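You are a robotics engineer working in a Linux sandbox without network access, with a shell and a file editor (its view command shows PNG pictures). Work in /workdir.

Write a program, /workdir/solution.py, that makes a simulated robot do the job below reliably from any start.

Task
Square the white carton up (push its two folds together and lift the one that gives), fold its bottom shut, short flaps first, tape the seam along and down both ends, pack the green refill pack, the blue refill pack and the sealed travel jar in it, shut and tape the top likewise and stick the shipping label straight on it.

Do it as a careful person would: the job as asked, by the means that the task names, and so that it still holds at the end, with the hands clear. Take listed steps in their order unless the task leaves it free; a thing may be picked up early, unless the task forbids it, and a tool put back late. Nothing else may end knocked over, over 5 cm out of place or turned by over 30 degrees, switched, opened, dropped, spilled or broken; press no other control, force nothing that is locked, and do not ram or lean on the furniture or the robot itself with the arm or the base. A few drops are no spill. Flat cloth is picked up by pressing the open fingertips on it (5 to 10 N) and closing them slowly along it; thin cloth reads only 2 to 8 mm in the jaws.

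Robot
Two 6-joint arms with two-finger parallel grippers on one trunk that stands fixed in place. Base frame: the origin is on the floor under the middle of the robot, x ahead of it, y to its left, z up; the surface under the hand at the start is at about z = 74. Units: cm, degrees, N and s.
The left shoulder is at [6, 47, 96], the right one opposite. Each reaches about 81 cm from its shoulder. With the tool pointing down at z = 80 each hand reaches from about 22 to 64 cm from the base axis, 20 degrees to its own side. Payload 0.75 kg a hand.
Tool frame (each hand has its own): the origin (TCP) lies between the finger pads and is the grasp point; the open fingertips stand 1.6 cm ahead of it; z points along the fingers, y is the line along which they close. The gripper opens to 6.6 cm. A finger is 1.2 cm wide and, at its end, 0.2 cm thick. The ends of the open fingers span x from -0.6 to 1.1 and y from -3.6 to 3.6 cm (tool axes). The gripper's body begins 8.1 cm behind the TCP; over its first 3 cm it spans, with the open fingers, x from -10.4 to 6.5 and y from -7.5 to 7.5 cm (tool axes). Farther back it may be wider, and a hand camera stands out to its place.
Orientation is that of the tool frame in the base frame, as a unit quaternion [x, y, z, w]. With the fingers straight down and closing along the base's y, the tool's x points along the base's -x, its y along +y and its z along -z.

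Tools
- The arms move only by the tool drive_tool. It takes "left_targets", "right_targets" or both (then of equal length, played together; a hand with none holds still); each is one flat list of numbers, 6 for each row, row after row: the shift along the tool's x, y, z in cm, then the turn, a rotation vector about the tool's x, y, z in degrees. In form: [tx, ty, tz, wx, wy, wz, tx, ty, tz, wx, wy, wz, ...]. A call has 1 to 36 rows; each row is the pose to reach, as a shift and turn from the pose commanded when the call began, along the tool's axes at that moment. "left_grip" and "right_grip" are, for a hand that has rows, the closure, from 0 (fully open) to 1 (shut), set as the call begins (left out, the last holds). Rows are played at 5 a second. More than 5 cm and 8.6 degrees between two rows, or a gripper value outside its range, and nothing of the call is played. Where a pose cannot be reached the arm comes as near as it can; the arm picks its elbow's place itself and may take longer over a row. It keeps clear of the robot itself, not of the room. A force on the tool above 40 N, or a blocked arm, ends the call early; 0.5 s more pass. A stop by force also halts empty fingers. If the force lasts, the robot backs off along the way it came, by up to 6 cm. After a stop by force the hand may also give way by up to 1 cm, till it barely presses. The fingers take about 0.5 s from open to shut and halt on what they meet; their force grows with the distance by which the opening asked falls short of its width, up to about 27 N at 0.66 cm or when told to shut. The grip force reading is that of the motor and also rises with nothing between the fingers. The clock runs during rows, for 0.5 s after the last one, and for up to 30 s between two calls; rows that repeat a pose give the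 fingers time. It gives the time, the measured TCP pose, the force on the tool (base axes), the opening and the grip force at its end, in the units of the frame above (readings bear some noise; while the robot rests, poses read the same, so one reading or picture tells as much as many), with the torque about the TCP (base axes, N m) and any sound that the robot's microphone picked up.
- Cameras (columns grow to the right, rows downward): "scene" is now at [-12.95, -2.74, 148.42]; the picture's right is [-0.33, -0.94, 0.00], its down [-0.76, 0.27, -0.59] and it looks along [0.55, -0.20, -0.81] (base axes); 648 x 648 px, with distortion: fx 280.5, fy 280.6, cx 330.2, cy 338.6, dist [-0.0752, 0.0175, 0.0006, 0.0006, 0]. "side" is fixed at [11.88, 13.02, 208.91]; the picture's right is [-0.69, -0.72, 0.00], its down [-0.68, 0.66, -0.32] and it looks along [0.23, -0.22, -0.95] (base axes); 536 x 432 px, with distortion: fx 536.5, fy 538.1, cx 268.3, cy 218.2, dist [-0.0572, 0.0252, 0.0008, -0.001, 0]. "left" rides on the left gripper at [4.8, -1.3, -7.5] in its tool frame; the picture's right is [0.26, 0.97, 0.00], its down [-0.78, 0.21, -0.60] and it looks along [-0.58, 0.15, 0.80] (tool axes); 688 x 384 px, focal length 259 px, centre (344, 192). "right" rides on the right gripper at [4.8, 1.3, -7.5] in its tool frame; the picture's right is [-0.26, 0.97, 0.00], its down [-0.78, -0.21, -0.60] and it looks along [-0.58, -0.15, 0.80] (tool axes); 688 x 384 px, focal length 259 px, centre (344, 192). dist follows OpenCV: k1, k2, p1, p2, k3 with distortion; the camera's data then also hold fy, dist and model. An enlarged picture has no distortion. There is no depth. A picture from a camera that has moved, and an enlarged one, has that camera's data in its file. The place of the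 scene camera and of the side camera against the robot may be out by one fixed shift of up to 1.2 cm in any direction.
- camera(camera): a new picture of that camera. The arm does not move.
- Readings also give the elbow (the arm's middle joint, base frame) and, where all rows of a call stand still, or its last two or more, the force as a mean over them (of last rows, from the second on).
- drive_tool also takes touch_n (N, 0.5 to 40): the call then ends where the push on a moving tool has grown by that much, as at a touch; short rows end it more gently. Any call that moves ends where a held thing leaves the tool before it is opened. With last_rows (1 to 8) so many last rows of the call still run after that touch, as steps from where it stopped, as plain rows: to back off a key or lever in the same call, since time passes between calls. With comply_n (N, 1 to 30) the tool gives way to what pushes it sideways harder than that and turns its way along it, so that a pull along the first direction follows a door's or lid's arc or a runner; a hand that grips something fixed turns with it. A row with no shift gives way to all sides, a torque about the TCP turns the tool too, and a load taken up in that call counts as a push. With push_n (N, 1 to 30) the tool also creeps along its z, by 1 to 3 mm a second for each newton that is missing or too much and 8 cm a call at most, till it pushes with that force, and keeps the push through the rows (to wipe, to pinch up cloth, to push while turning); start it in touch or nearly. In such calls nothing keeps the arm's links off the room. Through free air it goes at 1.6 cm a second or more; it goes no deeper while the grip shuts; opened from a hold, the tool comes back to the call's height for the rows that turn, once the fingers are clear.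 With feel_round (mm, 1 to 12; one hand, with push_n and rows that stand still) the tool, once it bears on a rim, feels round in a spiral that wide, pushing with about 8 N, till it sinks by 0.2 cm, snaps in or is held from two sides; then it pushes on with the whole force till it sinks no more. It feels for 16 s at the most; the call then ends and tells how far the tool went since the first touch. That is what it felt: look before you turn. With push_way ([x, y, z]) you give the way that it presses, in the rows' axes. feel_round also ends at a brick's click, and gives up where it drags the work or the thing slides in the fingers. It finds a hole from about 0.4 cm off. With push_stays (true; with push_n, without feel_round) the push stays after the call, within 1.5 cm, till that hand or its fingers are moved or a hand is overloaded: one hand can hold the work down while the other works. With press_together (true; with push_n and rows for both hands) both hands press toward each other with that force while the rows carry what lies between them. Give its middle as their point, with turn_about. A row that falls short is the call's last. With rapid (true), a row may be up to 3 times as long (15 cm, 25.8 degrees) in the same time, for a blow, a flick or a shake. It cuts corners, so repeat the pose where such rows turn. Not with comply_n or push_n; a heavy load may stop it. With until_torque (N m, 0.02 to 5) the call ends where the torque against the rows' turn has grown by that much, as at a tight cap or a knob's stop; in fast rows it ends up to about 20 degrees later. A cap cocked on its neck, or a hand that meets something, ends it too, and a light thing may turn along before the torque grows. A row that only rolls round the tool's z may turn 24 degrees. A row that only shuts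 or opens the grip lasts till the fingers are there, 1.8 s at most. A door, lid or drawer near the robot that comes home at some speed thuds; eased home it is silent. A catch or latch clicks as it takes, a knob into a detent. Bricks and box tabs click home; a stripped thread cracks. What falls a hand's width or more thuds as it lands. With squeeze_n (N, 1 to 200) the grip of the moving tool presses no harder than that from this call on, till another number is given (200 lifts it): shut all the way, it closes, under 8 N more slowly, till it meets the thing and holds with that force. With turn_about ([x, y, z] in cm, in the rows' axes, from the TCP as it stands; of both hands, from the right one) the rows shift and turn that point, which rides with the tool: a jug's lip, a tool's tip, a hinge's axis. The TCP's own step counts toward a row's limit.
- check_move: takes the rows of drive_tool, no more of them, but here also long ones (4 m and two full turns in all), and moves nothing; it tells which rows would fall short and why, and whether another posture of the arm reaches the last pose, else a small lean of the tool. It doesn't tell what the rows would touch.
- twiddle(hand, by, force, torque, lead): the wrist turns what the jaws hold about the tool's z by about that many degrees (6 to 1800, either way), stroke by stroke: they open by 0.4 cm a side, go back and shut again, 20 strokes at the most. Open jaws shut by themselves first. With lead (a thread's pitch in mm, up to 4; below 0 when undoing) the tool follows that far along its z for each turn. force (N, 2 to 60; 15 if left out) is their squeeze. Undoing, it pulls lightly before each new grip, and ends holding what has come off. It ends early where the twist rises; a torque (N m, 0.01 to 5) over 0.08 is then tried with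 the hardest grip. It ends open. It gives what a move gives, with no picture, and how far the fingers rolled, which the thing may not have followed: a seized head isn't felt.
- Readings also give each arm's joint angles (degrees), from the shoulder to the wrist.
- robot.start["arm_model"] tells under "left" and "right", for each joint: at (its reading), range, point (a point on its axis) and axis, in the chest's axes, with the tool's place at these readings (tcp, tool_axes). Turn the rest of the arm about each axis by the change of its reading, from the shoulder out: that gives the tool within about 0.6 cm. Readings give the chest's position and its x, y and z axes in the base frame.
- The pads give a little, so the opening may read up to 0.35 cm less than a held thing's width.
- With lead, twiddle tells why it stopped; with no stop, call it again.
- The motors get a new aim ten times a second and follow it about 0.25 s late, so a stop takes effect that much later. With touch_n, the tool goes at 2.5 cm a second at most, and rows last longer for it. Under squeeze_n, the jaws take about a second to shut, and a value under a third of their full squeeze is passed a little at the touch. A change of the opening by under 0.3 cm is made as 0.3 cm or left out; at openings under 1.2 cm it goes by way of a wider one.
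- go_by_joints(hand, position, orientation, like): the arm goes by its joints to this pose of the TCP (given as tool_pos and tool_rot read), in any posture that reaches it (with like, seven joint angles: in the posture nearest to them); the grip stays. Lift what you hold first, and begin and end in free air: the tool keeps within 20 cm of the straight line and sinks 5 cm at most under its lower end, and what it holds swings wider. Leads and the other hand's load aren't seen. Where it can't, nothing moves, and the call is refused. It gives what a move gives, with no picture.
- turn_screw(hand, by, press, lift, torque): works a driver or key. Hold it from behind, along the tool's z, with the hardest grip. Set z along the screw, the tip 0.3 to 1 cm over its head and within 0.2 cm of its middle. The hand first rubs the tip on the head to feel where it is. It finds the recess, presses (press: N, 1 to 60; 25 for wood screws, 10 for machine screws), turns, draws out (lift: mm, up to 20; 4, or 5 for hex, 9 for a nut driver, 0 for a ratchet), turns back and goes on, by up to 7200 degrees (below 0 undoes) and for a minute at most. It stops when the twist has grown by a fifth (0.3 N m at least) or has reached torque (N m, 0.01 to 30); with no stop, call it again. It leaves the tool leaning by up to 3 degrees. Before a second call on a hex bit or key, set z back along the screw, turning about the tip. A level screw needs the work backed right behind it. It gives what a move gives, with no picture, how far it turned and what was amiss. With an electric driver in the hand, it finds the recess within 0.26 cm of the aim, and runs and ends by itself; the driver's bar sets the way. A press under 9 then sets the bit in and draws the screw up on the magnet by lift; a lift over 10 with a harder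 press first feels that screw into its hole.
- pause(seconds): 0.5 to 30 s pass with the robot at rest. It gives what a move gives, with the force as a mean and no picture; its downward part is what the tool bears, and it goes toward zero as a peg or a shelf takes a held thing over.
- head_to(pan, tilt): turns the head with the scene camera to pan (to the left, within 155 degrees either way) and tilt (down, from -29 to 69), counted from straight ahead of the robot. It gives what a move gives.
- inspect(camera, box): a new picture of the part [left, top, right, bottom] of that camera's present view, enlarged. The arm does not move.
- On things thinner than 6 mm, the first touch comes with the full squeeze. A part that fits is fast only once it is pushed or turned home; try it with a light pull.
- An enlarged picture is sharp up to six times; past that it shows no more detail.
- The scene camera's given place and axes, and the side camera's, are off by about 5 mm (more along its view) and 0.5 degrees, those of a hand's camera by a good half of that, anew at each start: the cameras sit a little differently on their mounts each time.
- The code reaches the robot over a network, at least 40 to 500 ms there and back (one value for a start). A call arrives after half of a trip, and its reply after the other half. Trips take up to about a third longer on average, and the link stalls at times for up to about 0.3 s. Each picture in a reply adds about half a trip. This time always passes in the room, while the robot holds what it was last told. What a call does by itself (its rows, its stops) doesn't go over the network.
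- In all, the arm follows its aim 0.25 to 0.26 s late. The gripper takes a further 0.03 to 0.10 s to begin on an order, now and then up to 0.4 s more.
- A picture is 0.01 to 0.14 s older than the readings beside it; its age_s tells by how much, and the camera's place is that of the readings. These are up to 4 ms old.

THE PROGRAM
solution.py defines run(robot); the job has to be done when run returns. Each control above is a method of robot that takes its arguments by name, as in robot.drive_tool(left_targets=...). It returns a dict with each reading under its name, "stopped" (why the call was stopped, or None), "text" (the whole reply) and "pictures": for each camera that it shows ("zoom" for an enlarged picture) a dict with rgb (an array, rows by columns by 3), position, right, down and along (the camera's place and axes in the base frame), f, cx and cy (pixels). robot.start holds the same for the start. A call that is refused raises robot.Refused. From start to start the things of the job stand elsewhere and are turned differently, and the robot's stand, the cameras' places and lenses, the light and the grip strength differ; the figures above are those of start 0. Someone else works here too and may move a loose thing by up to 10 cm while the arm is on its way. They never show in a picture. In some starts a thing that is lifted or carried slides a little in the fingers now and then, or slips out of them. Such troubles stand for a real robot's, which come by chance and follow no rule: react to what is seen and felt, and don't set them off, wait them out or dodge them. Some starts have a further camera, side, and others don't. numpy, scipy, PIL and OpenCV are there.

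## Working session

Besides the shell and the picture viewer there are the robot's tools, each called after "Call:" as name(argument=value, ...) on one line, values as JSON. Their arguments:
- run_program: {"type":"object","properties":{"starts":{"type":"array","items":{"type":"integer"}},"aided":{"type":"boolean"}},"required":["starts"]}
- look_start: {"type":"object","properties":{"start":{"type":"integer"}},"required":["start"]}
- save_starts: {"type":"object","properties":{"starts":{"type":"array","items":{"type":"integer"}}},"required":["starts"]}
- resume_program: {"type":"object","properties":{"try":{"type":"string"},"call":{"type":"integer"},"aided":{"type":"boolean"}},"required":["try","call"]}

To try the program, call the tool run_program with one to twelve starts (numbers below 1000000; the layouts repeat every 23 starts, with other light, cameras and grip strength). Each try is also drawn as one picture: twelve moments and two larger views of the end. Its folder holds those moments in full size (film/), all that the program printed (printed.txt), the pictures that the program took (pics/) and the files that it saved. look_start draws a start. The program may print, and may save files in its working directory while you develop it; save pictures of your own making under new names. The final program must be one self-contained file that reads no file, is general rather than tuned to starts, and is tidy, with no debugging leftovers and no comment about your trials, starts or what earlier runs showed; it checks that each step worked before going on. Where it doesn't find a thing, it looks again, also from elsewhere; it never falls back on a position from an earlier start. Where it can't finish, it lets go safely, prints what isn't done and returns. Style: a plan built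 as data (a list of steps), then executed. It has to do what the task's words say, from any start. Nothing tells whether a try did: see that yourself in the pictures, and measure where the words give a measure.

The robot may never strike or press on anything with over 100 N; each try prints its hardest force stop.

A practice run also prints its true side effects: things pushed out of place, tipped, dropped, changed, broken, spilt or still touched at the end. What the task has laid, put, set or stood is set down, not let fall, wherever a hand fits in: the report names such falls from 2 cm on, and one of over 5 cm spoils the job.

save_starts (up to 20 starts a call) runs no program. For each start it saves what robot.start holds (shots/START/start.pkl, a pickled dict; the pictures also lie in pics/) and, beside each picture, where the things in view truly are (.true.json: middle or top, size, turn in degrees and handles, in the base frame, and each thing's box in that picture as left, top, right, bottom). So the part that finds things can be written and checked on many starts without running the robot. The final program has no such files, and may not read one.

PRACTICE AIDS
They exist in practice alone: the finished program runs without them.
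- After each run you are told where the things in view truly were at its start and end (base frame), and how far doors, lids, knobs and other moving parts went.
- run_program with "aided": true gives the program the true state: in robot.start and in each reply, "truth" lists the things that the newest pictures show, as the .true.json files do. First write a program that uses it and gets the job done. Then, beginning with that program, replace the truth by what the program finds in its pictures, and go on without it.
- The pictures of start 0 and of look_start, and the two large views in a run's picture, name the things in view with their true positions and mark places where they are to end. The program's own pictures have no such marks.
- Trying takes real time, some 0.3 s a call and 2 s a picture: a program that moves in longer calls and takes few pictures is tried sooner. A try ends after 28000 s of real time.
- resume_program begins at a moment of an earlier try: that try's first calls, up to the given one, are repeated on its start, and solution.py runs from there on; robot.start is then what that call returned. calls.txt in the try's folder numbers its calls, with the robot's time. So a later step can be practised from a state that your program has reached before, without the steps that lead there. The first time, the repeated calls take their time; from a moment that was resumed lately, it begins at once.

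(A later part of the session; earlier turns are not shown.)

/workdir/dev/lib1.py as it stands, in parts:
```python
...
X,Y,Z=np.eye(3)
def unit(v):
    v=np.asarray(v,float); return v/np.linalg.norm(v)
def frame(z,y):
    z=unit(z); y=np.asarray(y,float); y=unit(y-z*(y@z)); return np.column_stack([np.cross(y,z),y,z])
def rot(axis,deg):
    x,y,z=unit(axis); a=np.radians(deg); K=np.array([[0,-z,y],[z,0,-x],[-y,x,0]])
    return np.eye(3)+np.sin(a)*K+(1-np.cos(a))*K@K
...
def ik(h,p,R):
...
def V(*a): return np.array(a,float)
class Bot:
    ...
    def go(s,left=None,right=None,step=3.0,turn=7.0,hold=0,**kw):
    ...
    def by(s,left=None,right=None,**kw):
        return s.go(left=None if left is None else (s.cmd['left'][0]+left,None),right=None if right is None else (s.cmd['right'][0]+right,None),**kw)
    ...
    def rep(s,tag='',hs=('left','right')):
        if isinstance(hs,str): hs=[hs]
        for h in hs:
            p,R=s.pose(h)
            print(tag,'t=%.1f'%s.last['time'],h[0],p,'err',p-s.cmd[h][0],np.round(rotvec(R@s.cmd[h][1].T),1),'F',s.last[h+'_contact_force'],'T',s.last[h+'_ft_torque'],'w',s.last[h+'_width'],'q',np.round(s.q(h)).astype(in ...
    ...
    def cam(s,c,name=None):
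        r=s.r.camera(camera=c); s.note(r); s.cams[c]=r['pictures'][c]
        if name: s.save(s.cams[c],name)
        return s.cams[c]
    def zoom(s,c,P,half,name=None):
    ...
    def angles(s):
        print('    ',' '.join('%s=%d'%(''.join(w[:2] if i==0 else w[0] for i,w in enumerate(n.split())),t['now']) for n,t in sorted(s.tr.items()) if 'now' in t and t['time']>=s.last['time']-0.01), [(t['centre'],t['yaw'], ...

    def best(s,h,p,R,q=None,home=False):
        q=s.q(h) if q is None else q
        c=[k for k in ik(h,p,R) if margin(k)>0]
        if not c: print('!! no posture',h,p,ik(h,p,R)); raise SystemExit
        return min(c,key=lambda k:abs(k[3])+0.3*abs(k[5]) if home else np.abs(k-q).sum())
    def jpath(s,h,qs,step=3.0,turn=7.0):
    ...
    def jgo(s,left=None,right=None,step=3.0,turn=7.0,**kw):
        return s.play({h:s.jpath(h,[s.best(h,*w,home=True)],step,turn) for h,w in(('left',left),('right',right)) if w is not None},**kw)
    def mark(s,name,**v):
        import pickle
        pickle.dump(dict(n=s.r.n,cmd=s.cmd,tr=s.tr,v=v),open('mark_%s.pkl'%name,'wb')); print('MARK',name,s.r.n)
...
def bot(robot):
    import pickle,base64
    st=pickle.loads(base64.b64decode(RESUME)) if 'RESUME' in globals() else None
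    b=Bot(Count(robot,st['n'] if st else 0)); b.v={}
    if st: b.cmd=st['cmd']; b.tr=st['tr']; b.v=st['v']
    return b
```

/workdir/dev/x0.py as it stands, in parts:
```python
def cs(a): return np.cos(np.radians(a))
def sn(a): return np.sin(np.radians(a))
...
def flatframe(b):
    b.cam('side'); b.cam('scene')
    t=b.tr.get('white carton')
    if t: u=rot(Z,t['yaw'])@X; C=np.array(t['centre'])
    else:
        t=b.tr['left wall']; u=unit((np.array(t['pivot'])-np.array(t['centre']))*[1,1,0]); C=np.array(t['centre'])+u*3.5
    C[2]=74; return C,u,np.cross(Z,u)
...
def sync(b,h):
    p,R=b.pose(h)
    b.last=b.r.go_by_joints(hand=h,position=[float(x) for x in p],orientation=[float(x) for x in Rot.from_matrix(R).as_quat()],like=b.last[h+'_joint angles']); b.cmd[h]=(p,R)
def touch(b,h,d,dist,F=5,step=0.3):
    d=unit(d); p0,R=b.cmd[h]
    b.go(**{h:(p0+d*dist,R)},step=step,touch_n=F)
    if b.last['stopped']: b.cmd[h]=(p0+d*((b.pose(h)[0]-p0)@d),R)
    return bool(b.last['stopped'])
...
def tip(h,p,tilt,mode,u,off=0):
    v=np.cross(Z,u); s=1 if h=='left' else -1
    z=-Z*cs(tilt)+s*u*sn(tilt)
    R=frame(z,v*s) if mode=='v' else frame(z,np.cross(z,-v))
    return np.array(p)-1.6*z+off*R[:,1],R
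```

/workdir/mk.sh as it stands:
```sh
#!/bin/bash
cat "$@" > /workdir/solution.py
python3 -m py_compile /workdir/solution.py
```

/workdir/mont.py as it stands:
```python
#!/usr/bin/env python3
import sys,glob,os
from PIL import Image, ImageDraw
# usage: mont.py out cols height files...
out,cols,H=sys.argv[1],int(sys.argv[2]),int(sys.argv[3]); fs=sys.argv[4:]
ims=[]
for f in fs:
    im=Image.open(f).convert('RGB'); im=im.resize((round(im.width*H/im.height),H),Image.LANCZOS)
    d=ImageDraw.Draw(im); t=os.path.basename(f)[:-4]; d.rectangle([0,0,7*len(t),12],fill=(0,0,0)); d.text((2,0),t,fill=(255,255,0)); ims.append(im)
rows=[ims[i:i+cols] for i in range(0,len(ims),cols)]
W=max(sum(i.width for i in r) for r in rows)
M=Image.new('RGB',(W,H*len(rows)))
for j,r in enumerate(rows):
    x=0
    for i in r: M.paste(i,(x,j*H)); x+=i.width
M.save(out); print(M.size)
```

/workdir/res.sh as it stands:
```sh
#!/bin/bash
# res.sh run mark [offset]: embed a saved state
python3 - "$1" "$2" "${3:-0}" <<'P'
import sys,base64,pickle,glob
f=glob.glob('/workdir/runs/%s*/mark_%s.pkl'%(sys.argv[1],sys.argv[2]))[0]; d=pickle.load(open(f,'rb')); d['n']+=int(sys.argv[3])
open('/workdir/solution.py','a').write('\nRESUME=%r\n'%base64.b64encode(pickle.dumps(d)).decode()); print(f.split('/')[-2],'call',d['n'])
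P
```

View /workdir/tmp/m.png

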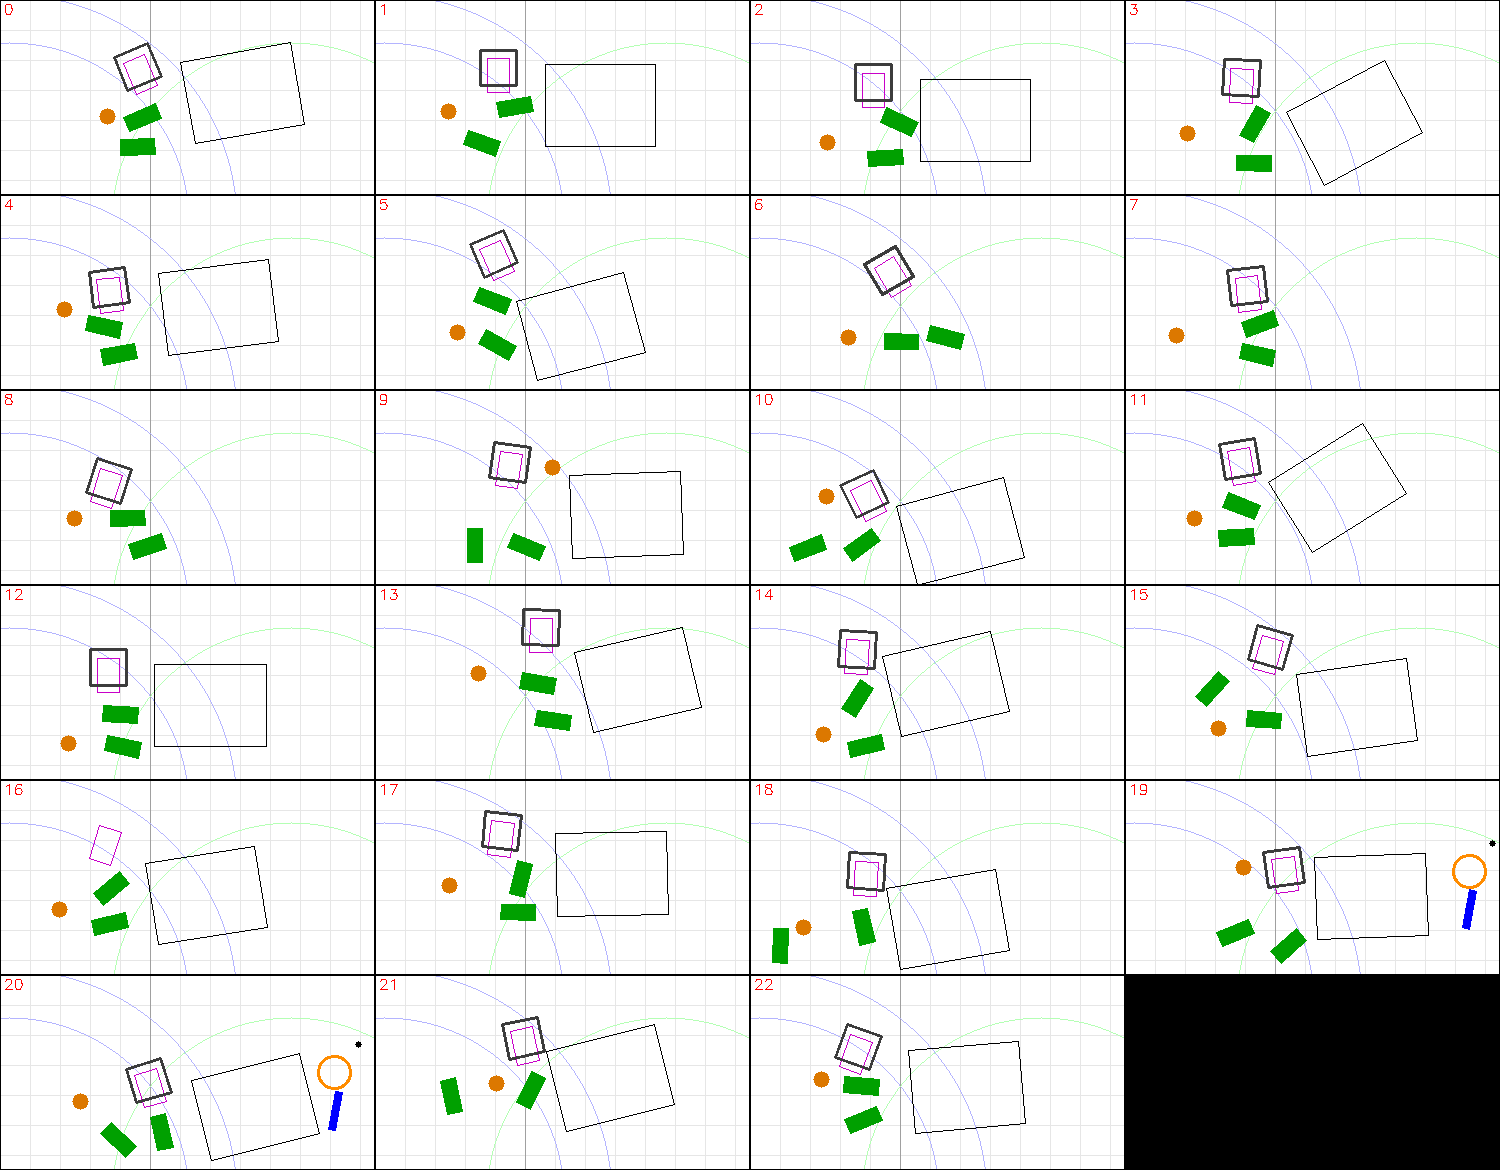

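```bash
cd /workdir; cat > dev/e15.py <<'E'
def run(robot):
    b=bot(robot); b.cam('scene')
    C,u,v,off=[b.v[k] for k in('C','u','v','off')]; u0=rot(Z,-84)@X
    rh=lambda p,t=35:tip('right',p,t,'v',u0)
    lh=lambda p,t=45:tip('left',p,t,'p',u0)
    def look(n):
        b.zoom('scene',C+u*0+Z*6,24,n); b.cam('side'); b.angles()
    def arc(th,r=15,push=0): return C+u*(11+r*cs(th)-push)+Z*(r*sn(th)+0.35)+off
    b.go(right=rh(arc(90,13.5,1)),step=0.4)
    b.by(left=-u*5+Z*3); b.by(left=Z*17)
    C,u,v=flatframe(b)
    b.go(left=lh(C+u*1+Z*19)); touch(b,'left',-Z,6); b.rep('t','left'); look('lefton')
    p0=b.cmd['left'][0]; z0=p0[2]
    b.by(left=-Z*1.2,step=0.5); b.by(right=u*5+Z*4); b.by(right=u*8+Z*8); look('rightoff'); b.rep('t','left')
    for th in (100,110,120): b.go(left=(p0+u*15*cs(th)+Z*(15*sn(th)-15-1.2),None),step=0.7)
    look('a120'); b.rep('t','left')
    for th in (130,140,147):
        b.go(left=(p0+u*15*cs(120)+Z*(15*sn(th)-15-0.5),None),step=0.7); look('a%d'%th); b.rep('t','left')
    b.go(left=[(p0+u*(15*cs(120)+(15*cs(th)-15*cs(147)))+Z*(15*sn(th)-15),None) for th in (135,120,105,90)],step=1); b.by(left=Z*5)
    look('free'); b.r.pause(seconds=10); look('later'); b.mark('end')
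E
./mk.sh dev/lib1.py dev/gun0.py dev/x0.py dev/e15.py; ./res.sh 028 a88 109
```

```text
028_start16 call 121
```

Call:
resume_program(try="028_start16", call=121, aided=true)

```text
start 16: the program ran to its end; ended at 188 s after 36 calls; force stops 0; side effects: none; picture: runs/029_start16/film.png
truly, at the start (base frame, cm): white carton middle [40.5, -11.3, 74.2], turned -81.0 degrees; refill pack middle [32.1, 13.5, 76.0], turned -77.0 degrees; white carton inside top [35.1, -12.2, 81.8], turned -81.0 degrees; refill pack middle [44.0, 13.0, 76.0], turned -51.0 degrees; sealed travel jar middle [36.9, 30.3, 79.1], turned 163.0 degrees; shipping label middle [58.4, 15.1, 81.5], turned -108.0 degrees; white carton left bottom flap middle [30.6, -9.3, 74.8], turned to 0.0 degrees (shut 90.0, open 0.0); white carton front bottom flap middle [30.7, -12.8, 74.2], turned to 0.0 degrees (shut 90.0, open 0.0); white carton left wall middle [40.0, -7.8, 74.8], turned to 2.0 degrees (shut 90.0, open 0.0); white carton back bottom flap middle [33.0, -27.6, 75.1], turned to 0.0 degrees (shut 90.0, open 0.0); white carton back wall middle [42.8, -26.1, 75.1], turned to 178.0 degrees (shut 90.0, open 0.0); white carton left top flap middle [49.3, -6.4, 74.8], turned to 0.0 degrees (shut 90.0, open 0.0); white carton front top flap middle [50.3, -9.8, 74.2], turned to 0.0 degrees (shut 90.0, open 0.0); white carton back top flap middle [52.6, -24.6, 75.1], turned to 0.0 degrees (shut 90.0, open 0.0)
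truly, at the end (base frame, cm): white carton middle [38.1, -1.2, 74.2], turned -84.0 degrees; refill pack middle [46.2, 30.3, 76.0], turned -90.0 degrees; white carton inside top [32.6, -1.7, 81.8], turned -84.0 degrees; refill pack middle [54.0, 30.2, 76.0], turned -90.0 degrees; sealed travel jar middle [38.9, 35.2, 79.1], turned 164.0 degrees; shipping label middle [58.4, 15.1, 81.5], turned -108.0 degrees; white carton back wall middle [39.2, -11.5, 85.4], turned to 133.8 degrees (shut 90.0, open 0.0); white carton back bottom flap middle [29.3, -12.5, 85.4], turned to 0.1 degrees (shut 90.0, open 0.0); white carton back top flap middle [49.0, -10.4, 85.4], turned to 0.1 degrees (shut 90.0, open 0.0); white carton right wall middle [39.8, -17.4, 79.7], turned to 46.2 degrees (shut 90.0, open 0.0); white carton left wall middle [37.5, 4.8, 79.9], turned to 46.2 degrees (shut 90.0, open 0.0); white carton right bottom flap middle [30.3, -18.4, 79.6], turned to -0.0 degrees (shut 90.0, open 0.0); white carton left bottom flap middle [28.0, 3.8, 79.9], turned to 0.0 degrees (shut 90.0, open 0.0); white carton right top flap middle [49.2, -16.4, 79.6], turned to -0.1 degrees (shut 90.0, open 0.0); white carton left top flap middle [46.9, 5.7, 79.9], turned to 0.0 degrees (shut 90.0, open 0.0); white carton front bottom flap middle [28.2, -2.2, 74.2], turned to 0.2 degrees (shut 90.0, open 0.0)
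truly, parts that move: white carton left bottom flap turns from 90 (shut) to 0 (open) degrees: 0 at the start, 0 to 0 on the way, 0 at the end; white carton front bottom flap turns from 90 (shut) to 0 (open) degrees: 0 at the start, 0 to 0.2 on the way, 0.2 at the end; white carton left wall turns from 90 (shut) to 0 (open) degrees: 2 at the start, 2 to 93.7 on the way, 46.2 at the end; white carton back bottom flap turns from 90 (shut) to 0 (open) degrees: 0 at the start, 0 to 0.1 on the way, 0.1 at the end; white carton back wall turns from 90 (shut) to 0 (open) degrees: 178 at the start, 86.3 to 178 on the way, 133.8 at the end; white carton left top flap turns from 90 (shut) to 0 (open) degrees: 0 at the start, 0 to 0 on the way, 0 at the end; white carton front top flap turns from 90 (shut) to 0 (open) degrees: 0 at the start, 0 to 0.2 on the way, 0.2 at the end; white carton back top flap turns from 90 (shut) to 0 (open) degrees: 0 at the start, 0 to 0.1 on the way, 0.1 at the end
t t=155.0 l [36.9 -2.  90.8] err [-1.19 -0.93  0.  ] [-0.4  0.1 -1.5] F [1.2, -2.7, -0.7] T [-0.14, -0.1, 0.26] w 0.0 q [49 29 90 52 33 16]
     babf=0 batf=0 baw=86 frbf=0 frtf=0 lebf=0 letf=0 lew=93 ribf=0 ritf=0 riw=93 [([38.1, -1.2, 74.2], -84.0, 0)]
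     babf=0 batf=0 baw=133 frbf=0 frtf=0 lebf=0 letf=0 lew=46 ribf=0 ritf=0 riw=46 [([38.1, -1.2, 74.2], -84.0, 0)]
t t=159.6 l [36.87 -1.98 90.36] err [-1.22 -0.91  0.76] [-0.4  0.2 -1.4] F [0.2, 0.6, 3.2] T [-0.06, 0.14, -0.04] w 0.0 q [49 29 91 52 32 15]
     babf=0 batf=0 baw=133 frbf=0 frtf=0 lebf=0 letf=0 lew=46 ribf=0 riw=46 [([38.1, -1.2, 74.2], -84.0, 0)]
t t=164.6 l [36.13  5.48 87.  ] err [-1.17 -0.91 -0.59] [ 0.6  1.1 -1.7] F [9.1, -7.9, -5.3] T [0.03, 0.04, -0.13] w 0.0 q [ 43  24 107  67  32  -6]
     babf=0 batf=0 baw=133 frbf=0 frtf=0 lebf=0 letf=0 lew=46 ribf=0 riw=46 [([38.1, -1.2, 74.2], -84.0, 0)]
t t=166.3 l [36.15  5.41 87.08] err [-1.15 -0.98  0.29] [-0.1  0.5 -1.9] F [2.8, -1.8, 0.6] T [-0.04, 0.14, -0.28] w 0.0 q [ 43  24 107  69  31  -8]
     babf=0 batf=0 baw=133 frbf=0 frtf=0 lebf=0 letf=0 lew=46 ribf=0 riw=46 [([38.1, -1.2, 74.2], -84.0, 0)]
t t=168.1 l [36.24  5.35 85.77] err [-1.06 -1.04  0.83] [-0.4 -0.  -1.8] F [0.4, -1.1, 4.3] T [-0.06, 0.15, -0.29] w 0.0 q [ 43  26 108  73  30 -14]
     babf=0 batf=0 baw=133 frbf=0 frtf=0 lebf=0 letf=0 lew=46 ribf=0 riw=46 [([38.1, -1.2, 74.2], -84.0, 0)]
t t=170.1 l [36.29  5.33 84.31] err [-1.01 -1.06  0.84] [-0.4  0.  -1.7] F [0.9, -0.3, 4.1] T [-0.01, 0.15, -0.25] w 0.0 q [ 43  28 108  77  30 -18]
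     babf=0 batf=0 baw=133 frbf=0 lebf=0 letf=0 lew=46 ribf=0 ritf=0 riw=46 [([38.1, -1.2, 74.2], -84.0, 0)]
     babf=0 batf=0 baw=133 frbf=0 lebf=0 letf=0 lew=46 ribf=0 ritf=0 riw=46 [([38.1, -1.2, 74.2], -84.0, 0)]
MARK end 157
```

```bash
cd /workdir; tail -3 solution.py | cut -c1-200; ls runs/029_start16; ./mont.py tmp/m.png 2 500 runs/029_start16/v01*.png runs/029_start16/v02*.png; cat runs/029_start16/calls.txt | tail -40 | cut -c1-160
```

```text
    look('free'); b.r.pause(seconds=10); look('later'); b.mark('end')

RESUME='gASVDA8AAAAAAAB9lCiMAW6US3mMA2NtZJR9lCiMBGxlZnSUjBZudW1weS5fY29yZS5tdWx0aWFycmF5lIwMX3JlY29uc3RydWN0lJOUjAVudW1weZSMB25kYXJyYXmUk5RLAIWUQwFilIeUUpQoSwFLA4WUaAiMBWR0eXBllJOUjAJmOJSJiIeUUpQoSwOM
calls.txt
film
film.png
mark_end.pkl
pics
printed.txt
solution.py
v01_lefton.json
v01_lefton.png
v02_rightoff.json
v02_rightoff.png
v03_a120.json
v03_a120.png
v04_a130.json
v04_a130.png
v05_a140.json
v05_a140.png
v06_a147.json
v06_a147.png
v07_free.json
v07_free.png
v08_later.json
v08_later.png
(1000, 500)
118 141.8 s camera
119 143.9 s drive_tool
120 144.1 s inspect
121 144.5 s camera
122 144.7 s camera
123 146.2 s drive_tool
124 147.2 s drive_tool
125 149.1 s drive_tool
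126 149.2 s camera
127 149.4 s camera
128 151.5 s drive_tool
129 155.0 s drive_tool
130 155.1 s inspect
131 155.6 s camera
132 156.9 s drive_tool
133 158.2 s drive_tool
134 159.6 s drive_tool
135 159.7 s inspect
136 160.2 s camera
137 161.7 s drive_tool
138 163.2 s drive_tool
139 164.6 s drive_tool
140 164.7 s inspect
141 165.2 s camera
142 166.3 s drive_tool
143 166.4 s inspect
144 166.8 s camera
145 168.1 s drive_tool
146 168.2 s inspect
147 168.8 s camera
148 170.1 s drive_tool
149 170.2 s inspect
150 170.7 s camera
151 174.6 s drive_tool
152 175.6 s drive_tool
153 175.8 s inspect
154 176.2 s camera
155 186.9 s pause
156 187.1 s inspect
157 187.5 s camera
```

View /workdir/tmp/m.png

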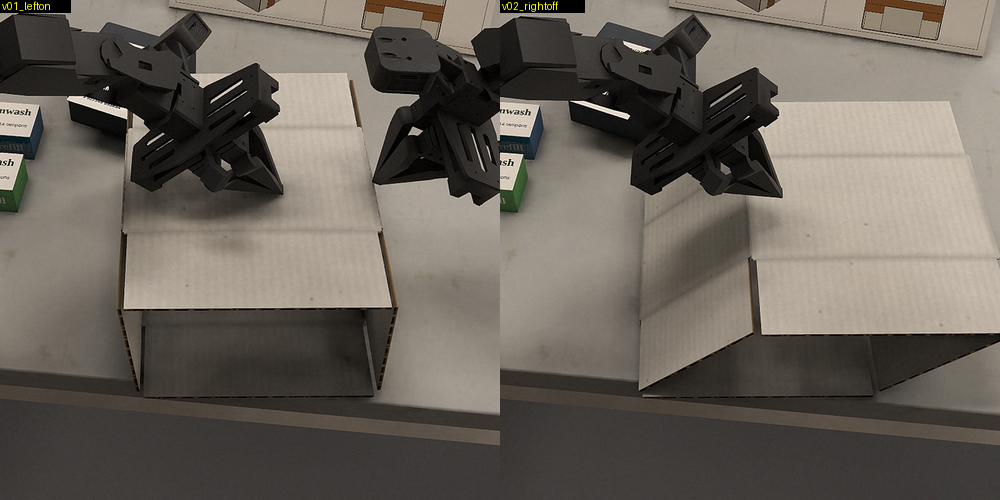

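```bash
cd /workdir; python3 - <<'P'
s=open('dev/e15.py').read()
s=s.replace("touch(b,'left',-Z,6); b.rep('t','left'); look('lefton')\n    p0=b.cmd['left'][0]; z0=p0[2]\n    b.by(left=-Z*1.2,step=0.5);","b.go(left=lh(C+u*1+Z*15.2),step=1)\n    p0=b.cmd['left'][0]; b.rep('t','left')\n    for i in range(4): b.by(left=-Z*0.6,step=0.5); b.rep('t','left')\n    ")
s=s.replace("15*sn(th)-15-1.2","15*sn(th)-15-2.0").replace("15*sn(th)-15-0.5","15*sn(th)-15-1").replace("\n     b.by(right","\n    b.by(right")
open('dev/e15.py','w').write(s)
P
./mk.sh dev/lib1.py dev/gun0.py dev/x0.py dev/e15.py; ./res.sh 028 a88 109
```

```text
028_start16 call 121
```

Call:
resume_program(try="028_start16", call=121, aided=true)

```text
start 16: the program ran to its end; ended at 188 s after 37 calls; force stops 1, the hardest at 40 N; side effects: order box back is still touched; picture: runs/030_start16/film.png
truly, at the start (base frame, cm): white carton middle [40.5, -11.3, 74.2], turned -81.0 degrees; refill pack middle [32.1, 13.5, 76.0], turned -77.0 degrees; white carton inside top [35.1, -12.2, 81.8], turned -81.0 degrees; refill pack middle [44.0, 13.0, 76.0], turned -51.0 degrees; sealed travel jar middle [36.9, 30.3, 79.1], turned 163.0 degrees; shipping label middle [58.4, 15.1, 81.5], turned -108.0 degrees; white carton left bottom flap middle [30.6, -9.3, 74.8], turned to 0.0 degrees (shut 90.0, open 0.0); white carton front bottom flap middle [30.7, -12.8, 74.2], turned to 0.0 degrees (shut 90.0, open 0.0); white carton left wall middle [40.0, -7.8, 74.8], turned to 2.0 degrees (shut 90.0, open 0.0); white carton back bottom flap middle [33.0, -27.6, 75.1], turned to 0.0 degrees (shut 90.0, open 0.0); white carton back wall middle [42.8, -26.1, 75.1], turned to 178.0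 degrees (shut 90.0, open 0.0); white carton left top flap middle [49.3, -6.4, 74.8], turned to 0.0 degrees (shut 90.0, open 0.0); white carton front top flap middle [50.3, -9.8, 74.2], turned to 0.0 degrees (shut 90.0, open 0.0); white carton back top flap middle [52.6, -24.6, 75.1], turned to 0.0 degrees (shut 90.0, open 0.0)
truly, at the end (base frame, cm): white carton middle [35.8, -0.4, 77.1], turned -85.0 degrees; refill pack middle [46.2, 30.3, 76.0], turned -90.0 degrees; refill pack middle [54.0, 30.2, 76.0], turned -90.0 degrees; sealed travel jar middle [38.9, 35.2, 79.1], turned 164.0 degrees; shipping label middle [58.4, 15.1, 81.5], turned -108.0 degrees; white carton back wall middle [38.6, 0.3, 92.2], turned to 90.7 degrees (shut 90.0, open 0.0); white carton right wall middle [38.1, -11.2, 85.1], turned to 89.3 degrees (shut 90.0, open 0.0); white carton back bottom flap middle [28.9, -0.4, 94.0], turned to 0.1 degrees (shut 90.0, open 0.0); white carton back top flap middle [48.2, 1.1, 90.4], turned to 0.1 degrees (shut 90.0, open 0.0); white carton right bottom flap middle [28.8, -11.9, 86.9], turned to -0.0 degrees (shut 90.0, open 0.0); white carton right top flap middle [47.4, -10.5, 83.4], turned to -0.1 degrees (shut 90.0, open 0.0); white carton left wall middle [36.2, 11.1, 84.2], turned to 89.3 degrees (shut 90.0, open 0.0); white carton front bottom flap middle [26.1, -1.2, 78.9], turned to 0.3 degrees (shut 90.0, open 0.0); white carton front top flap middle [45.5, 0.3, 75.3], turned to 0.5 degrees (shut 90.0, open 0.0); white carton left bottom flap middle [26.9, 10.3, 85.9], turned to 0.0 degrees (shut 90.0, open 0.0); white carton left top flap middle [45.5, 11.8, 82.4], turned to 0.0 degrees (shut 90.0, open 0.0)
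truly, parts that move: white carton left bottom flap turns from 90 (shut) to 0 (open) degrees: 0 at the start, 0 to 0 on the way, 0 at the end; white carton front bottom flap turns from 90 (shut) to 0 (open) degrees: 0 at the start, 0 to 0.3 on the way, 0.3 at the end; white carton left wall turns from 90 (shut) to 0 (open) degrees: 2 at the start, 2 to 135 on the way, 89.3 at the end; white carton back bottom flap turns from 90 (shut) to 0 (open) degrees: 0 at the start, 0 to 0.1 on the way, 0.1 at the end; white carton back wall turns from 90 (shut) to 0 (open) degrees: 178 at the start, 45 to 178 on the way, 90.7 at the end; white carton left top flap turns from 90 (shut) to 0 (open) degrees: 0 at the start, 0 to 0 on the way, 0 at the end; white carton front top flap turns from 90 (shut) to 0 (open) degrees: 0 at the start, 0 to 0.5 on the way, 0.5 at the end; white carton back top flap turns from 90 (shut) to 0 (open) degrees: 0 at the start, 0 to 0.1 on the way, 0.1 at the end
t t=152.9 l [36.83 -2.04 90.81] err [-1.26 -0.97  0.48] [-0.6 -0.1 -1.6] F [0.9, -1.0, 4.8] T [0.1, 0.2, -0.21] w 0.0 q [50 29 91 52 32 16]
t t=153.9 l [36.93 -2.18 90.78] err [-1.16 -1.11  1.05] [-1.3 -0.1 -1.3] F [-0.2, 1.2, 9.0] T [0.04, 0.15, -0.18] w 0.0 q [50 29 91 54 32 14]
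t t=155.0 l [37.03 -2.36 90.75] err [-1.06 -1.29  1.62] [-2.  -0.2 -0.9] F [-2.9, 2.9, 13.3] T [-0.02, 0.2, -0.23] w 0.0 q [50 29 91 55 31 13]
t t=156.0 l [37.17 -2.51 90.74] err [-0.92 -1.44  2.21] [-2.6 -0.5 -0.8] F [-0.3, 0.4, 16.6] T [-0.03, 0.24, -0.27] w 0.0 q [50 29 91 56 31 12]
t t=157.1 l [37.28 -2.65 90.76] err [-0.81 -1.58  2.83] [-3.1 -0.8 -0.8] F [-0.6, 0.4, 18.6] T [-0.02, 0.24, -0.26] w 0.0 q [50 30 91 58 30 11]
     babf=0 batf=0 baw=86 frbf=0 frtf=0 lebf=0 letf=0 lew=93 ribf=0 ritf=0 riw=93 [([38.1, -1.2, 74.2], -84.0, 0)]
t t=159.8 l [37.3  -2.68 90.77] err [-0.79 -1.61  2.84] [-3.2 -0.8 -0.5] F [-0.2, 1.0, 19.2] T [-0.05, 0.2, -0.23] w 0.0 q [50 30 91 58 30 11]
     babf=0 batf=0 baw=45 frbf=0 frtf=0 lebf=0 letf=0 lew=135 ribf=0 ritf=0 riw=135 [([37.9, 0.3, 74.2], -85.0, 0)]
t t=164.8 l [36.11  4.76 86.6 ] err [-1.19 -1.63  0.28] [-1.   0.2 -1.5] F [4.5, -7.4, 3.6] T [0.05, -0.15, 0.15] w 0.0 q [ 44  25 107  72  30 -11]
     babf=0 batf=0 baw=45 frbf=0 lebf=0 letf=0 lew=135 ribf=0 ritf=0 riw=135 [([37.9, 0.3, 74.2], -85.0, 0)]
t t=166.4 l [36.47  5.1  86.62] err [-0.83 -1.29  0.8 ] [-1.2 -0.1 -1.3] F [3.6, -2.1, 6.3] T [-0.04, 0.09, -0.15] w 0.0 q [ 43  25 108  73  30 -12]
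     babf=0 batf=0 baw=45 frbf=0 frtf=0 lebf=0 lew=135 ribf=0 ritf=0 riw=135 [([37.9, 0.3, 74.2], -85.0, 0)]
t t=168.4 l [36.78  4.62 86.58] err [-0.52 -1.77  2.61] [-3.2 -0.7 -0.8] F [-3.5, 4.4, 21.7] T [-0.22, 0.25, -0.32] w 0.0 q [ 43  26 108  78  30 -18]
TEXT ['stopped in row 3 (left hand): the force on the tool passed its limit at 40 N (the readings are from after the stop); the commanded pose is now the measured one']
     babf=0 batf=0 baw=45 frbf=0 frtf=0 lebf=0 lew=135 ribf=0 ritf=0 riw=135 [([37.9, 0.3, 74.2], -85.0, 0)]
t t=170.9 l [36.94  4.29 86.53] err [0. 0. 0.] [0. 0. 0.] F [-1.2, 0.1, -0.5] T [0.03, -0.18, 0.24] w 0.0 q [ 43  26 108  82  30 -22]
     babf=0 batf=0 baw=90 frbf=0 frtf=0 lebf=0 letf=0 lew=89 ribf=0 ritf=0 riw=89 [([36.3, -0.4, 76.5], -84.0, 9)]
     babf=0 batf=0 baw=90 frbf=0 frtf=0 lebf=0 letf=0 lew=89 ribf=0 ritf=0 riw=89 [([35.8, -0.4, 77.1], -85.0, 11)]
MARK end 158
```

```bash
cd /workdir; cat >> dev/x0.py <<'E'
def boxframe(b,quiet=False):
    b.cam('side'); t0=b.last['time']; T={}
    for c in('side','scene'):
        for t in b.r.camera(camera=c)['truth']: T[t['name'].replace('white carton ','')]=t
    g=lambda n:np.array(T[n]['centre']) if n in T else None
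    F,B,L,R=g('white carton'),g('back wall'),g('left wall'),g('right wall')
    w=[T[n] for n in('left wall','back wall','right wall') if n in T]
    ang={''.join(x[0] for x in n.split()):round(t['now']) for n,t in sorted(T.items()) if 'now' in t}
    fl=[n for n in T if n.endswith('flap')]
    ax=None
    for n in fl:
        if n.startswith(('front','back')): ax=np.array(T[n]['axis'])*(1 if (n.startswith('front'))==('top' in n) else -1)
    v=-np.array(T['left wall']['axis']) if 'left wall' in T else -np.array(T['back wall']['axis'])
    M=(F+B)/2 if F is not None and B is not None else (L+R)/2 if L is not None and R is not None else (F+np.cross(ax,v)*7.5 if F is not None else B-np.cross(ax,v)*7.5)
    if not quiet: print('    box',M,'u',ax,'yaw %.0f'%np.degrees(np.arctan2(ax[1],ax[0])),'v',v,ang)
    b.T=T
    return M,unit(ax),unit(v)
def lat(h,p,u,tilt,roll):
    s=1 if h=='left' else -1
    z=s*u*cs(tilt)-Z*sn(tilt); up=unit(Z-z*(Z@z)); R=frame(z,np.cross(z,-up))
    return np.array(p)-1.6*z,rot(z*s,roll)@R
E
cat > dev/e16.py <<'E'
def run(robot):
    b=bot(robot); b.cam('scene')
    C,u,v,off=[b.v[k] for k in('C','u','v','off')]; u0=rot(Z,-84)@X
    rh=lambda p,t=35:tip('right',p,t,'v',u0)
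    lh=lambda p,t=45:tip('left',p,t,'p',u0)
    def look(n): b.zoom('scene',C+u*0+Z*10,26,n); return boxframe(b)
    def arc(th,r=15,push=0): return C+u*(11+r*cs(th)-push)+Z*(r*sn(th)+0.35)+off
    b.go(right=rh(arc(90,13.5,1)),step=0.4)
    b.by(left=-u*5+Z*3); b.by(left=Z*17); sync(b,'left')
    C,u,v=flatframe(b)
    b.go(left=lh(C+u*1+Z*19)); b.go(left=lh(C+u*1+Z*13.5),step=1); p0=b.cmd['left'][0]; b.rep('t','left')
    b.by(right=Z*4,step=1); b.by(right=u*12+Z*8); sync(b,'right'); boxframe(b)
    b.go(left=[(p0-u*3,None),(p0-u*6-Z*1.5,None),(p0-u*7-Z*3.8,None)],step=0.7); look('over'); b.rep('t','left')
    b.go(left=[(p0-u*3,None),(p0+Z*6,None)],step=1); M,u,v=look('free'); b.r.pause(seconds=10); boxframe(b)
    b.mark('square')
    P=M-v*3; T=20
    def both(P,d,roll): return dict(left=lat('left',P-u*d,u,T,roll),right=lat('right',P+u*d,u,T,roll))
    b.by(left=-u*12); b.jgo(**both(P+Z*10,18,90)); b.go(**both(P,15,90)); b.rep('pre')
    b.go(**both(P,9.5,90),step=0.7); b.rep('pinch'); look('pinch')
    E=M+v*13.5-Z*7.5
    for A in ((10,20,30),(45,60),(75,90)):
        W=[both(E+rot(u,-a)@(P-E)+Z*1.0-v*15*a/90,9.5,90-a) for a in A]
        b.go(left=[w['left'] for w in W],right=[w['right'] for w in W],step=1.5,turn=6); b.rep('turn'); look('t%d'%A[-1])
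    b.by(left=-Z*1.5,right=-Z*1.5,step=0.5); b.by(left=-u*6,right=u*6,step=0.7); look('stand'); b.mark('stand')
E
./mk.sh dev/lib1.py dev/gun0.py dev/x0.py dev/e16.py; ./res.sh 028 a88 109
python3 - <<'P'
exec(open('/workdir/solution.py').read())
u=rot(Z,-84)@X; v=np.cross(Z,u)
for r in (90,0): print(r,lat('left',V(35,10,81.5),u,20,r)[1][:,0],lat('right',V(35,10,81.5),u,20,r)[1][:,0],ik('left',*lat('left',V(35,10,81.5),u,20,r)),ik('right',*lat('right',V(35,-12,81.5),u,20,r)))
print(rot(u,-90)@(-v),v)
P
```

```text
028_start16 call 121
90 [0.99 0.1  0.  ] [0.99 0.1  0.  ] [array([ 32.07,  34.67, 126.42, 120.59,  59.25, 107.27]), array([ 32.07,  34.67, 126.42, -59.41, -59.25, -72.73])] [array([ 25.5 ,  36.67, 120.28,  99.9 ,  64.05, 114.24]), array([ 25.5 ,  36.67, 120.28, -80.1 , -64.05, -65.76])]
0 [-0.04  0.34 -0.94] [ 0.04 -0.34 -0.94] [array([  32.07,   34.67,  126.42,  120.59,   59.25, -162.73]), array([ 32.07,  34.67, 126.42, -59.41, -59.25,  17.27])] [array([  25.5 ,   36.67,  120.28,   99.9 ,   64.05, -155.76]), array([ 25.5 ,  36.67, 120.28, -80.1 , -64.05,  24.24])]
[ 0. -0.  1.] [ 0.99  0.1  -0.  ]
```

```bash
cd /workdir; sed -i 's/abs(k\[3\])+0.3\*abs(k\[5\]) if home/-k[4] if home/' dev/lib1.py; sed -i 's/,18,90)/,18,0)/; s/,15,90)/,15,0)/; s/,9.5,90),step/,9.5,0),step/; s/9.5,90-a)/9.5,-a)/' dev/e16.py; ./mk.sh dev/lib1.py dev/gun0.py dev/x0.py dev/e16.py; ./res.sh 028 a88 109
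```

```text
028_start16 call 121
```

Call:
resume_program(try="028_start16", call=121, aided=true)

```text
start 16: the program ran to its end; ended at 202 s after 58 calls; force stops 0; side effects: none; picture: runs/031_start16/film.png
truly, at the start (base frame, cm): white carton middle [40.5, -11.3, 74.2], turned -81.0 degrees; refill pack middle [32.1, 13.5, 76.0], turned -77.0 degrees; white carton inside top [35.1, -12.2, 81.8], turned -81.0 degrees; refill pack middle [44.0, 13.0, 76.0], turned -51.0 degrees; sealed travel jar middle [36.9, 30.3, 79.1], turned 163.0 degrees; shipping label middle [58.4, 15.1, 81.5], turned -108.0 degrees; white carton left bottom flap middle [30.6, -9.3, 74.8], turned to 0.0 degrees (shut 90.0, open 0.0); white carton front bottom flap middle [30.7, -12.8, 74.2], turned to 0.0 degrees (shut 90.0, open 0.0); white carton left wall middle [40.0, -7.8, 74.8], turned to 2.0 degrees (shut 90.0, open 0.0); white carton back bottom flap middle [33.0, -27.6, 75.1], turned to 0.0 degrees (shut 90.0, open 0.0); white carton back wall middle [42.8, -26.1, 75.1], turned to 178.0 degrees (shut 90.0, open 0.0); white carton left top flap middle [49.3, -6.4, 74.8], turned to 0.0 degrees (shut 90.0, open 0.0); white carton front top flap middle [50.3, -9.8, 74.2], turned to 0.0 degrees (shut 90.0, open 0.0); white carton back top flap middle [52.6, -24.6, 75.1], turned to 0.0 degrees (shut 90.0, open 0.0)
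truly, at the end (base frame, cm): white carton middle [41.8, 2.0, 74.2], turned -58.0 degrees; refill pack middle [46.2, 30.3, 76.0], turned -90.0 degrees; refill pack middle [54.0, 30.2, 76.0], turned -90.0 degrees; sealed travel jar middle [38.9, 35.2, 79.1], turned 164.0 degrees; shipping label middle [58.4, 15.1, 81.5], turned -108.0 degrees; white carton right bottom flap middle [41.0, -14.6, 81.4], turned to 1.4 degrees (shut 90.0, open 0.0); white carton left top flap middle [45.2, 14.3, 81.5], turned to 0.3 degrees (shut 90.0, open 0.0); white carton left wall middle [37.2, 9.3, 81.5], turned to 70.1 degrees (shut 90.0, open 0.0); white carton right wall middle [49.1, -9.6, 81.4], turned to 70.1 degrees (shut 90.0, open 0.0); white carton back bottom flap middle [36.1, -7.6, 88.7], turned to -0.7 degrees (shut 90.0, open 0.0); white carton back wall middle [44.5, -2.3, 88.7], turned to 109.9 degrees (shut 90.0, open 0.0); white carton back top flap middle [52.9, 3.0, 88.6], turned to 0.1 degrees (shut 90.0, open 0.0); white carton left bottom flap middle [29.2, 4.2, 81.5], turned to 0.0 degrees (shut 90.0, open 0.0); white carton front top flap middle [50.2, 7.3, 74.3], turned to 1.2 degrees (shut 90.0, open 0.0); white carton right top flap middle [57.1, -4.6, 81.3], turned to -0.1 degrees (shut 90.0, open 0.0); label feeder middle [60.9, 14.3, 77.7], turned -108.0 degrees
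truly, parts that move: white carton left bottom flap turns from 90 (shut) to 0 (open) degrees: 0 at the start, 0 to 0 on the way, 0 at the end; white carton front bottom flap turns from 90 (shut) to 0 (open) degrees: 0 at the start, 0 to 0.3 on the way, 0.3 at the end; white carton left wall turns from 90 (shut) to 0 (open) degrees: 2 at the start, 2 to 135 on the way, 70.1 at the end; white carton back bottom flap turns from 90 (shut) to 0 (open) degrees: 0 at the start, -0.9 to 0.1 on the way, -0.7 at the end; white carton back wall turns from 90 (shut) to 0 (open) degrees: 178 at the start, 45 to 178 on the way, 109.9 at the end; white carton left top flap turns from 90 (shut) to 0 (open) degrees: 0 at the start, -0.3 to 0.3 on the way, 0.3 at the end; white carton front top flap turns from 90 (shut) to 0 (open) degrees: 0 at the start, 0 to 3.6 on the way, 1.2 at the end; white carton back top flap turns from 90 (shut) to 0 (open) degrees: 0 at the start, 0 to 0.1 on the way, 0.1 at the end
MARK square 150
pre t=185.4 l [32.9  13.49 81.96] err [-0.3   0.37 -0.44] [0.8 0.8 0.2] F [-3.5, 2.8, 4.9] T [0.29, -0.01, -0.03] w 0.0 q [  31   33  132  121   60 -166]
pre t=185.4 r [ 36.28 -19.9   82.13] err [-0.56 -0.22 -0.27] [-0.4  1.   0.2] F [-5.6, -1.2, 4.8] T [0.19, 0.08, 0.21] w 0.0 q [  15   36  122   89   68 -155]
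pinch t=187.7 l [34.03  8.55 81.76] err [ 0.23  0.9  -0.64] [0.9 0.7 1. ] F [-4.8, 5.6, 6.1] T [-0.09, -0.02, -0.12] w 0.0 q [  38   35  125  127   56 -162]
pinch t=187.7 r [ 36.07 -14.97  81.77] err [-0.16 -0.75 -0.63] [-0.9  0.9 -0.4] F [-6.5, -4.8, 4.8] T [0.06, 0.0, 0.25] w 0.0 q [  23   37  120   96   64 -154]
    box [38.15 -4.3  84.3 ] u [ 0.07 -0.96  0.27] yaw -86 v [ 1.    0.07 -0.01] {'bbf': 0, 'bw': 128, 'fbf': 0, 'ftf': 0, 'lbf': 0, 'ltf': 0, 'lw': 52, 'rbf': 1, 'rtf': 0, 'rw': 52}
turn t=190.9 l [34.3   8.15 88.98] err [-0.46  0.39 -1.66] [1.6 1.6 0.1] F [-0.6, 1.7, -7.9] T [-0.21, 0.04, -0.03] w 0.0 q [  38   22  124  116   49 -116]
turn t=190.9 r [ 36.72 -14.42  88.98] err [-0.47 -0.31 -1.66] [-1.2  1.9 -0.1] F [-0.8, -0.5, -8.6] T [-0.08, -0.05, -0.21] w 0.0 q [  23   26  119   90   64 -109]
    box [40.4 -3.7 88.7] u [ 0.2  -0.95  0.24] yaw -78 v [ 0.91  0.09 -0.4 ] {'bbf': 0, 'bw': 127, 'fbf': 0, 'ftf': 0, 'lbf': 0, 'ltf': 0, 'lw': 53, 'rbf': 1, 'rtf': 0, 'rw': 53}
turn t=193.7 l [38.37  8.62 92.35] err [-0.15  0.44 -1.59] [1.4 1.7 0.4] F [-2.3, 2.3, -4.1] T [0.04, 0.05, 0.1] w 0.0 q [ 33  21 117 105  48 -74]
turn t=193.7 r [ 40.72 -14.09  92.9 ] err [-0.23 -0.4  -1.04] [-1.   1.2 -0.2] F [-7.4, -3.2, -1.3] T [-0.04, -0.07, -0.27] w 0.0 q [ 21  25 109  84  65 -68]
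    box [44.6  -3.25 90.2 ] u [ 0.29 -0.94  0.17] yaw -73 v [ 0.74  0.1  -0.66] {'bbf': 0, 'bw': 128, 'fbf': 0, 'ftf': 0, 'lbf': 0, 'ltf': 0, 'lw': 52, 'rbf': 1, 'rtf': 0, 'rw': 52}
turn t=196.6 l [42.55  8.92 91.84] err [-0.2   0.27 -0.56] [0.5 0.5 0.2] F [-8.2, 4.1, 5.1] T [0.15, -0.03, 0.22] w 0.0 q [ 29  26 109 101  51 -42]
turn t=196.6 r [ 45.07 -13.73  91.6 ] err [-0.11 -0.51 -0.8 ] [-0.6  0.3 -0.1] F [-10.7, -5.1, 3.0] T [-0.15, -0.22, -0.16] w 0.0 q [ 20  32  99  82  67 -36]
    box [48.45 -2.9  88.15] u [ 0.36 -0.93  0.  ] yaw -69 v [ 0.56  0.22 -0.8 ] {'bbf': 0, 'bw': 133, 'fbf': 0, 'ftf': 3, 'lbf': 0, 'ltf': 0, 'lw': 47, 'rbf': 2, 'rtf': 0, 'rw': 47}
    box [43.15 -0.15 81.45] u [ 0.53 -0.85  0.  ] yaw -58 v [ 0.85  0.53 -0.  ] {'bbf': -1, 'btf': 0, 'bw': 110, 'ftf': 1, 'lbf': 0, 'ltf': 0, 'lw': 70, 'rbf': 1, 'rtf': 0, 'rw': 70}
MARK stand 179
```

```bash
cd /workdir; head -8 runs/031_start16/printed.txt; ./mont.py tmp/m.png 4 380 runs/031_start16/v0*.png
```

```text
t t=154.2 l [38.41 -1.63 90.76] err [ 0.32 -0.56  2.13] [-2.1 -0.4  0.8] F [1.0, 0.5, 18.4] T [-0.03, 0.21, -0.24] w 0.0 q [48 29 91 55 31 13]
    box [38.05 -0.7  81.85] u [ 0.1  -0.99 -0.  ] yaw -84 v [ 0.99  0.1  -0.  ] {'bbf': 0, 'btf': 0, 'bw': 86, 'fbf': 0, 'ftf': 0, 'lbf': 0, 'ltf': 0, 'lw': 94, 'rbf': 0, 'rtf': 0, 'rw': 94}
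    box [37.25  3.5  79.65] u [ 0.1  -0.99  0.  ] yaw -84 v [ 0.99  0.1  -0.  ] {'bbf': 0, 'btf': 0, 'bw': 45, 'ftf': 0, 'lbf': 0, 'ltf': 0, 'lw': 135, 'rbf': 0, 'rtf': 0, 'rw': 135}
t t=162.2 l [37.38  4.78 86.57] err [ 0.03 -1.11  1.74] [-2.1 -0.2  0.3] F [3.6, -3.8, 17.9] T [-0.21, 0.26, -0.3] w 0.0 q [ 43  26 106  75  30 -13]
    box [38.   -2.95 81.85] u [ 0.11 -0.99  0.  ] yaw -84 v [ 0.99  0.11 -0.  ] {'bbf': 0, 'btf': 0, 'bw': 94, 'fbf': 0, 'ftf': 0, 'lbf': 0, 'ltf': 0, 'lw': 86, 'rbf': 0, 'rtf': 0, 'rw': 86}
    box [38.   -2.95 81.85] u [ 0.11 -0.99 -0.  ] yaw -84 v [ 0.99  0.11 -0.  ] {'bbf': 0, 'btf': 0, 'bw': 94, 'fbf': 0, 'ftf': 0, 'lbf': 0, 'ltf': 0, 'lw': 86, 'rbf': 0, 'rtf': 0, 'rw': 86}
MARK square 150
pre t=185.4 l [32.9  13.49 81.96] err [-0.3   0.37 -0.44] [0.8 0.8 0.2] F [-3.5, 2.8, 4.9] T [0.29, -0.01, -0.03] w 0.0 q [  31   33  132  121   60 -166]
(1520, 760)
```

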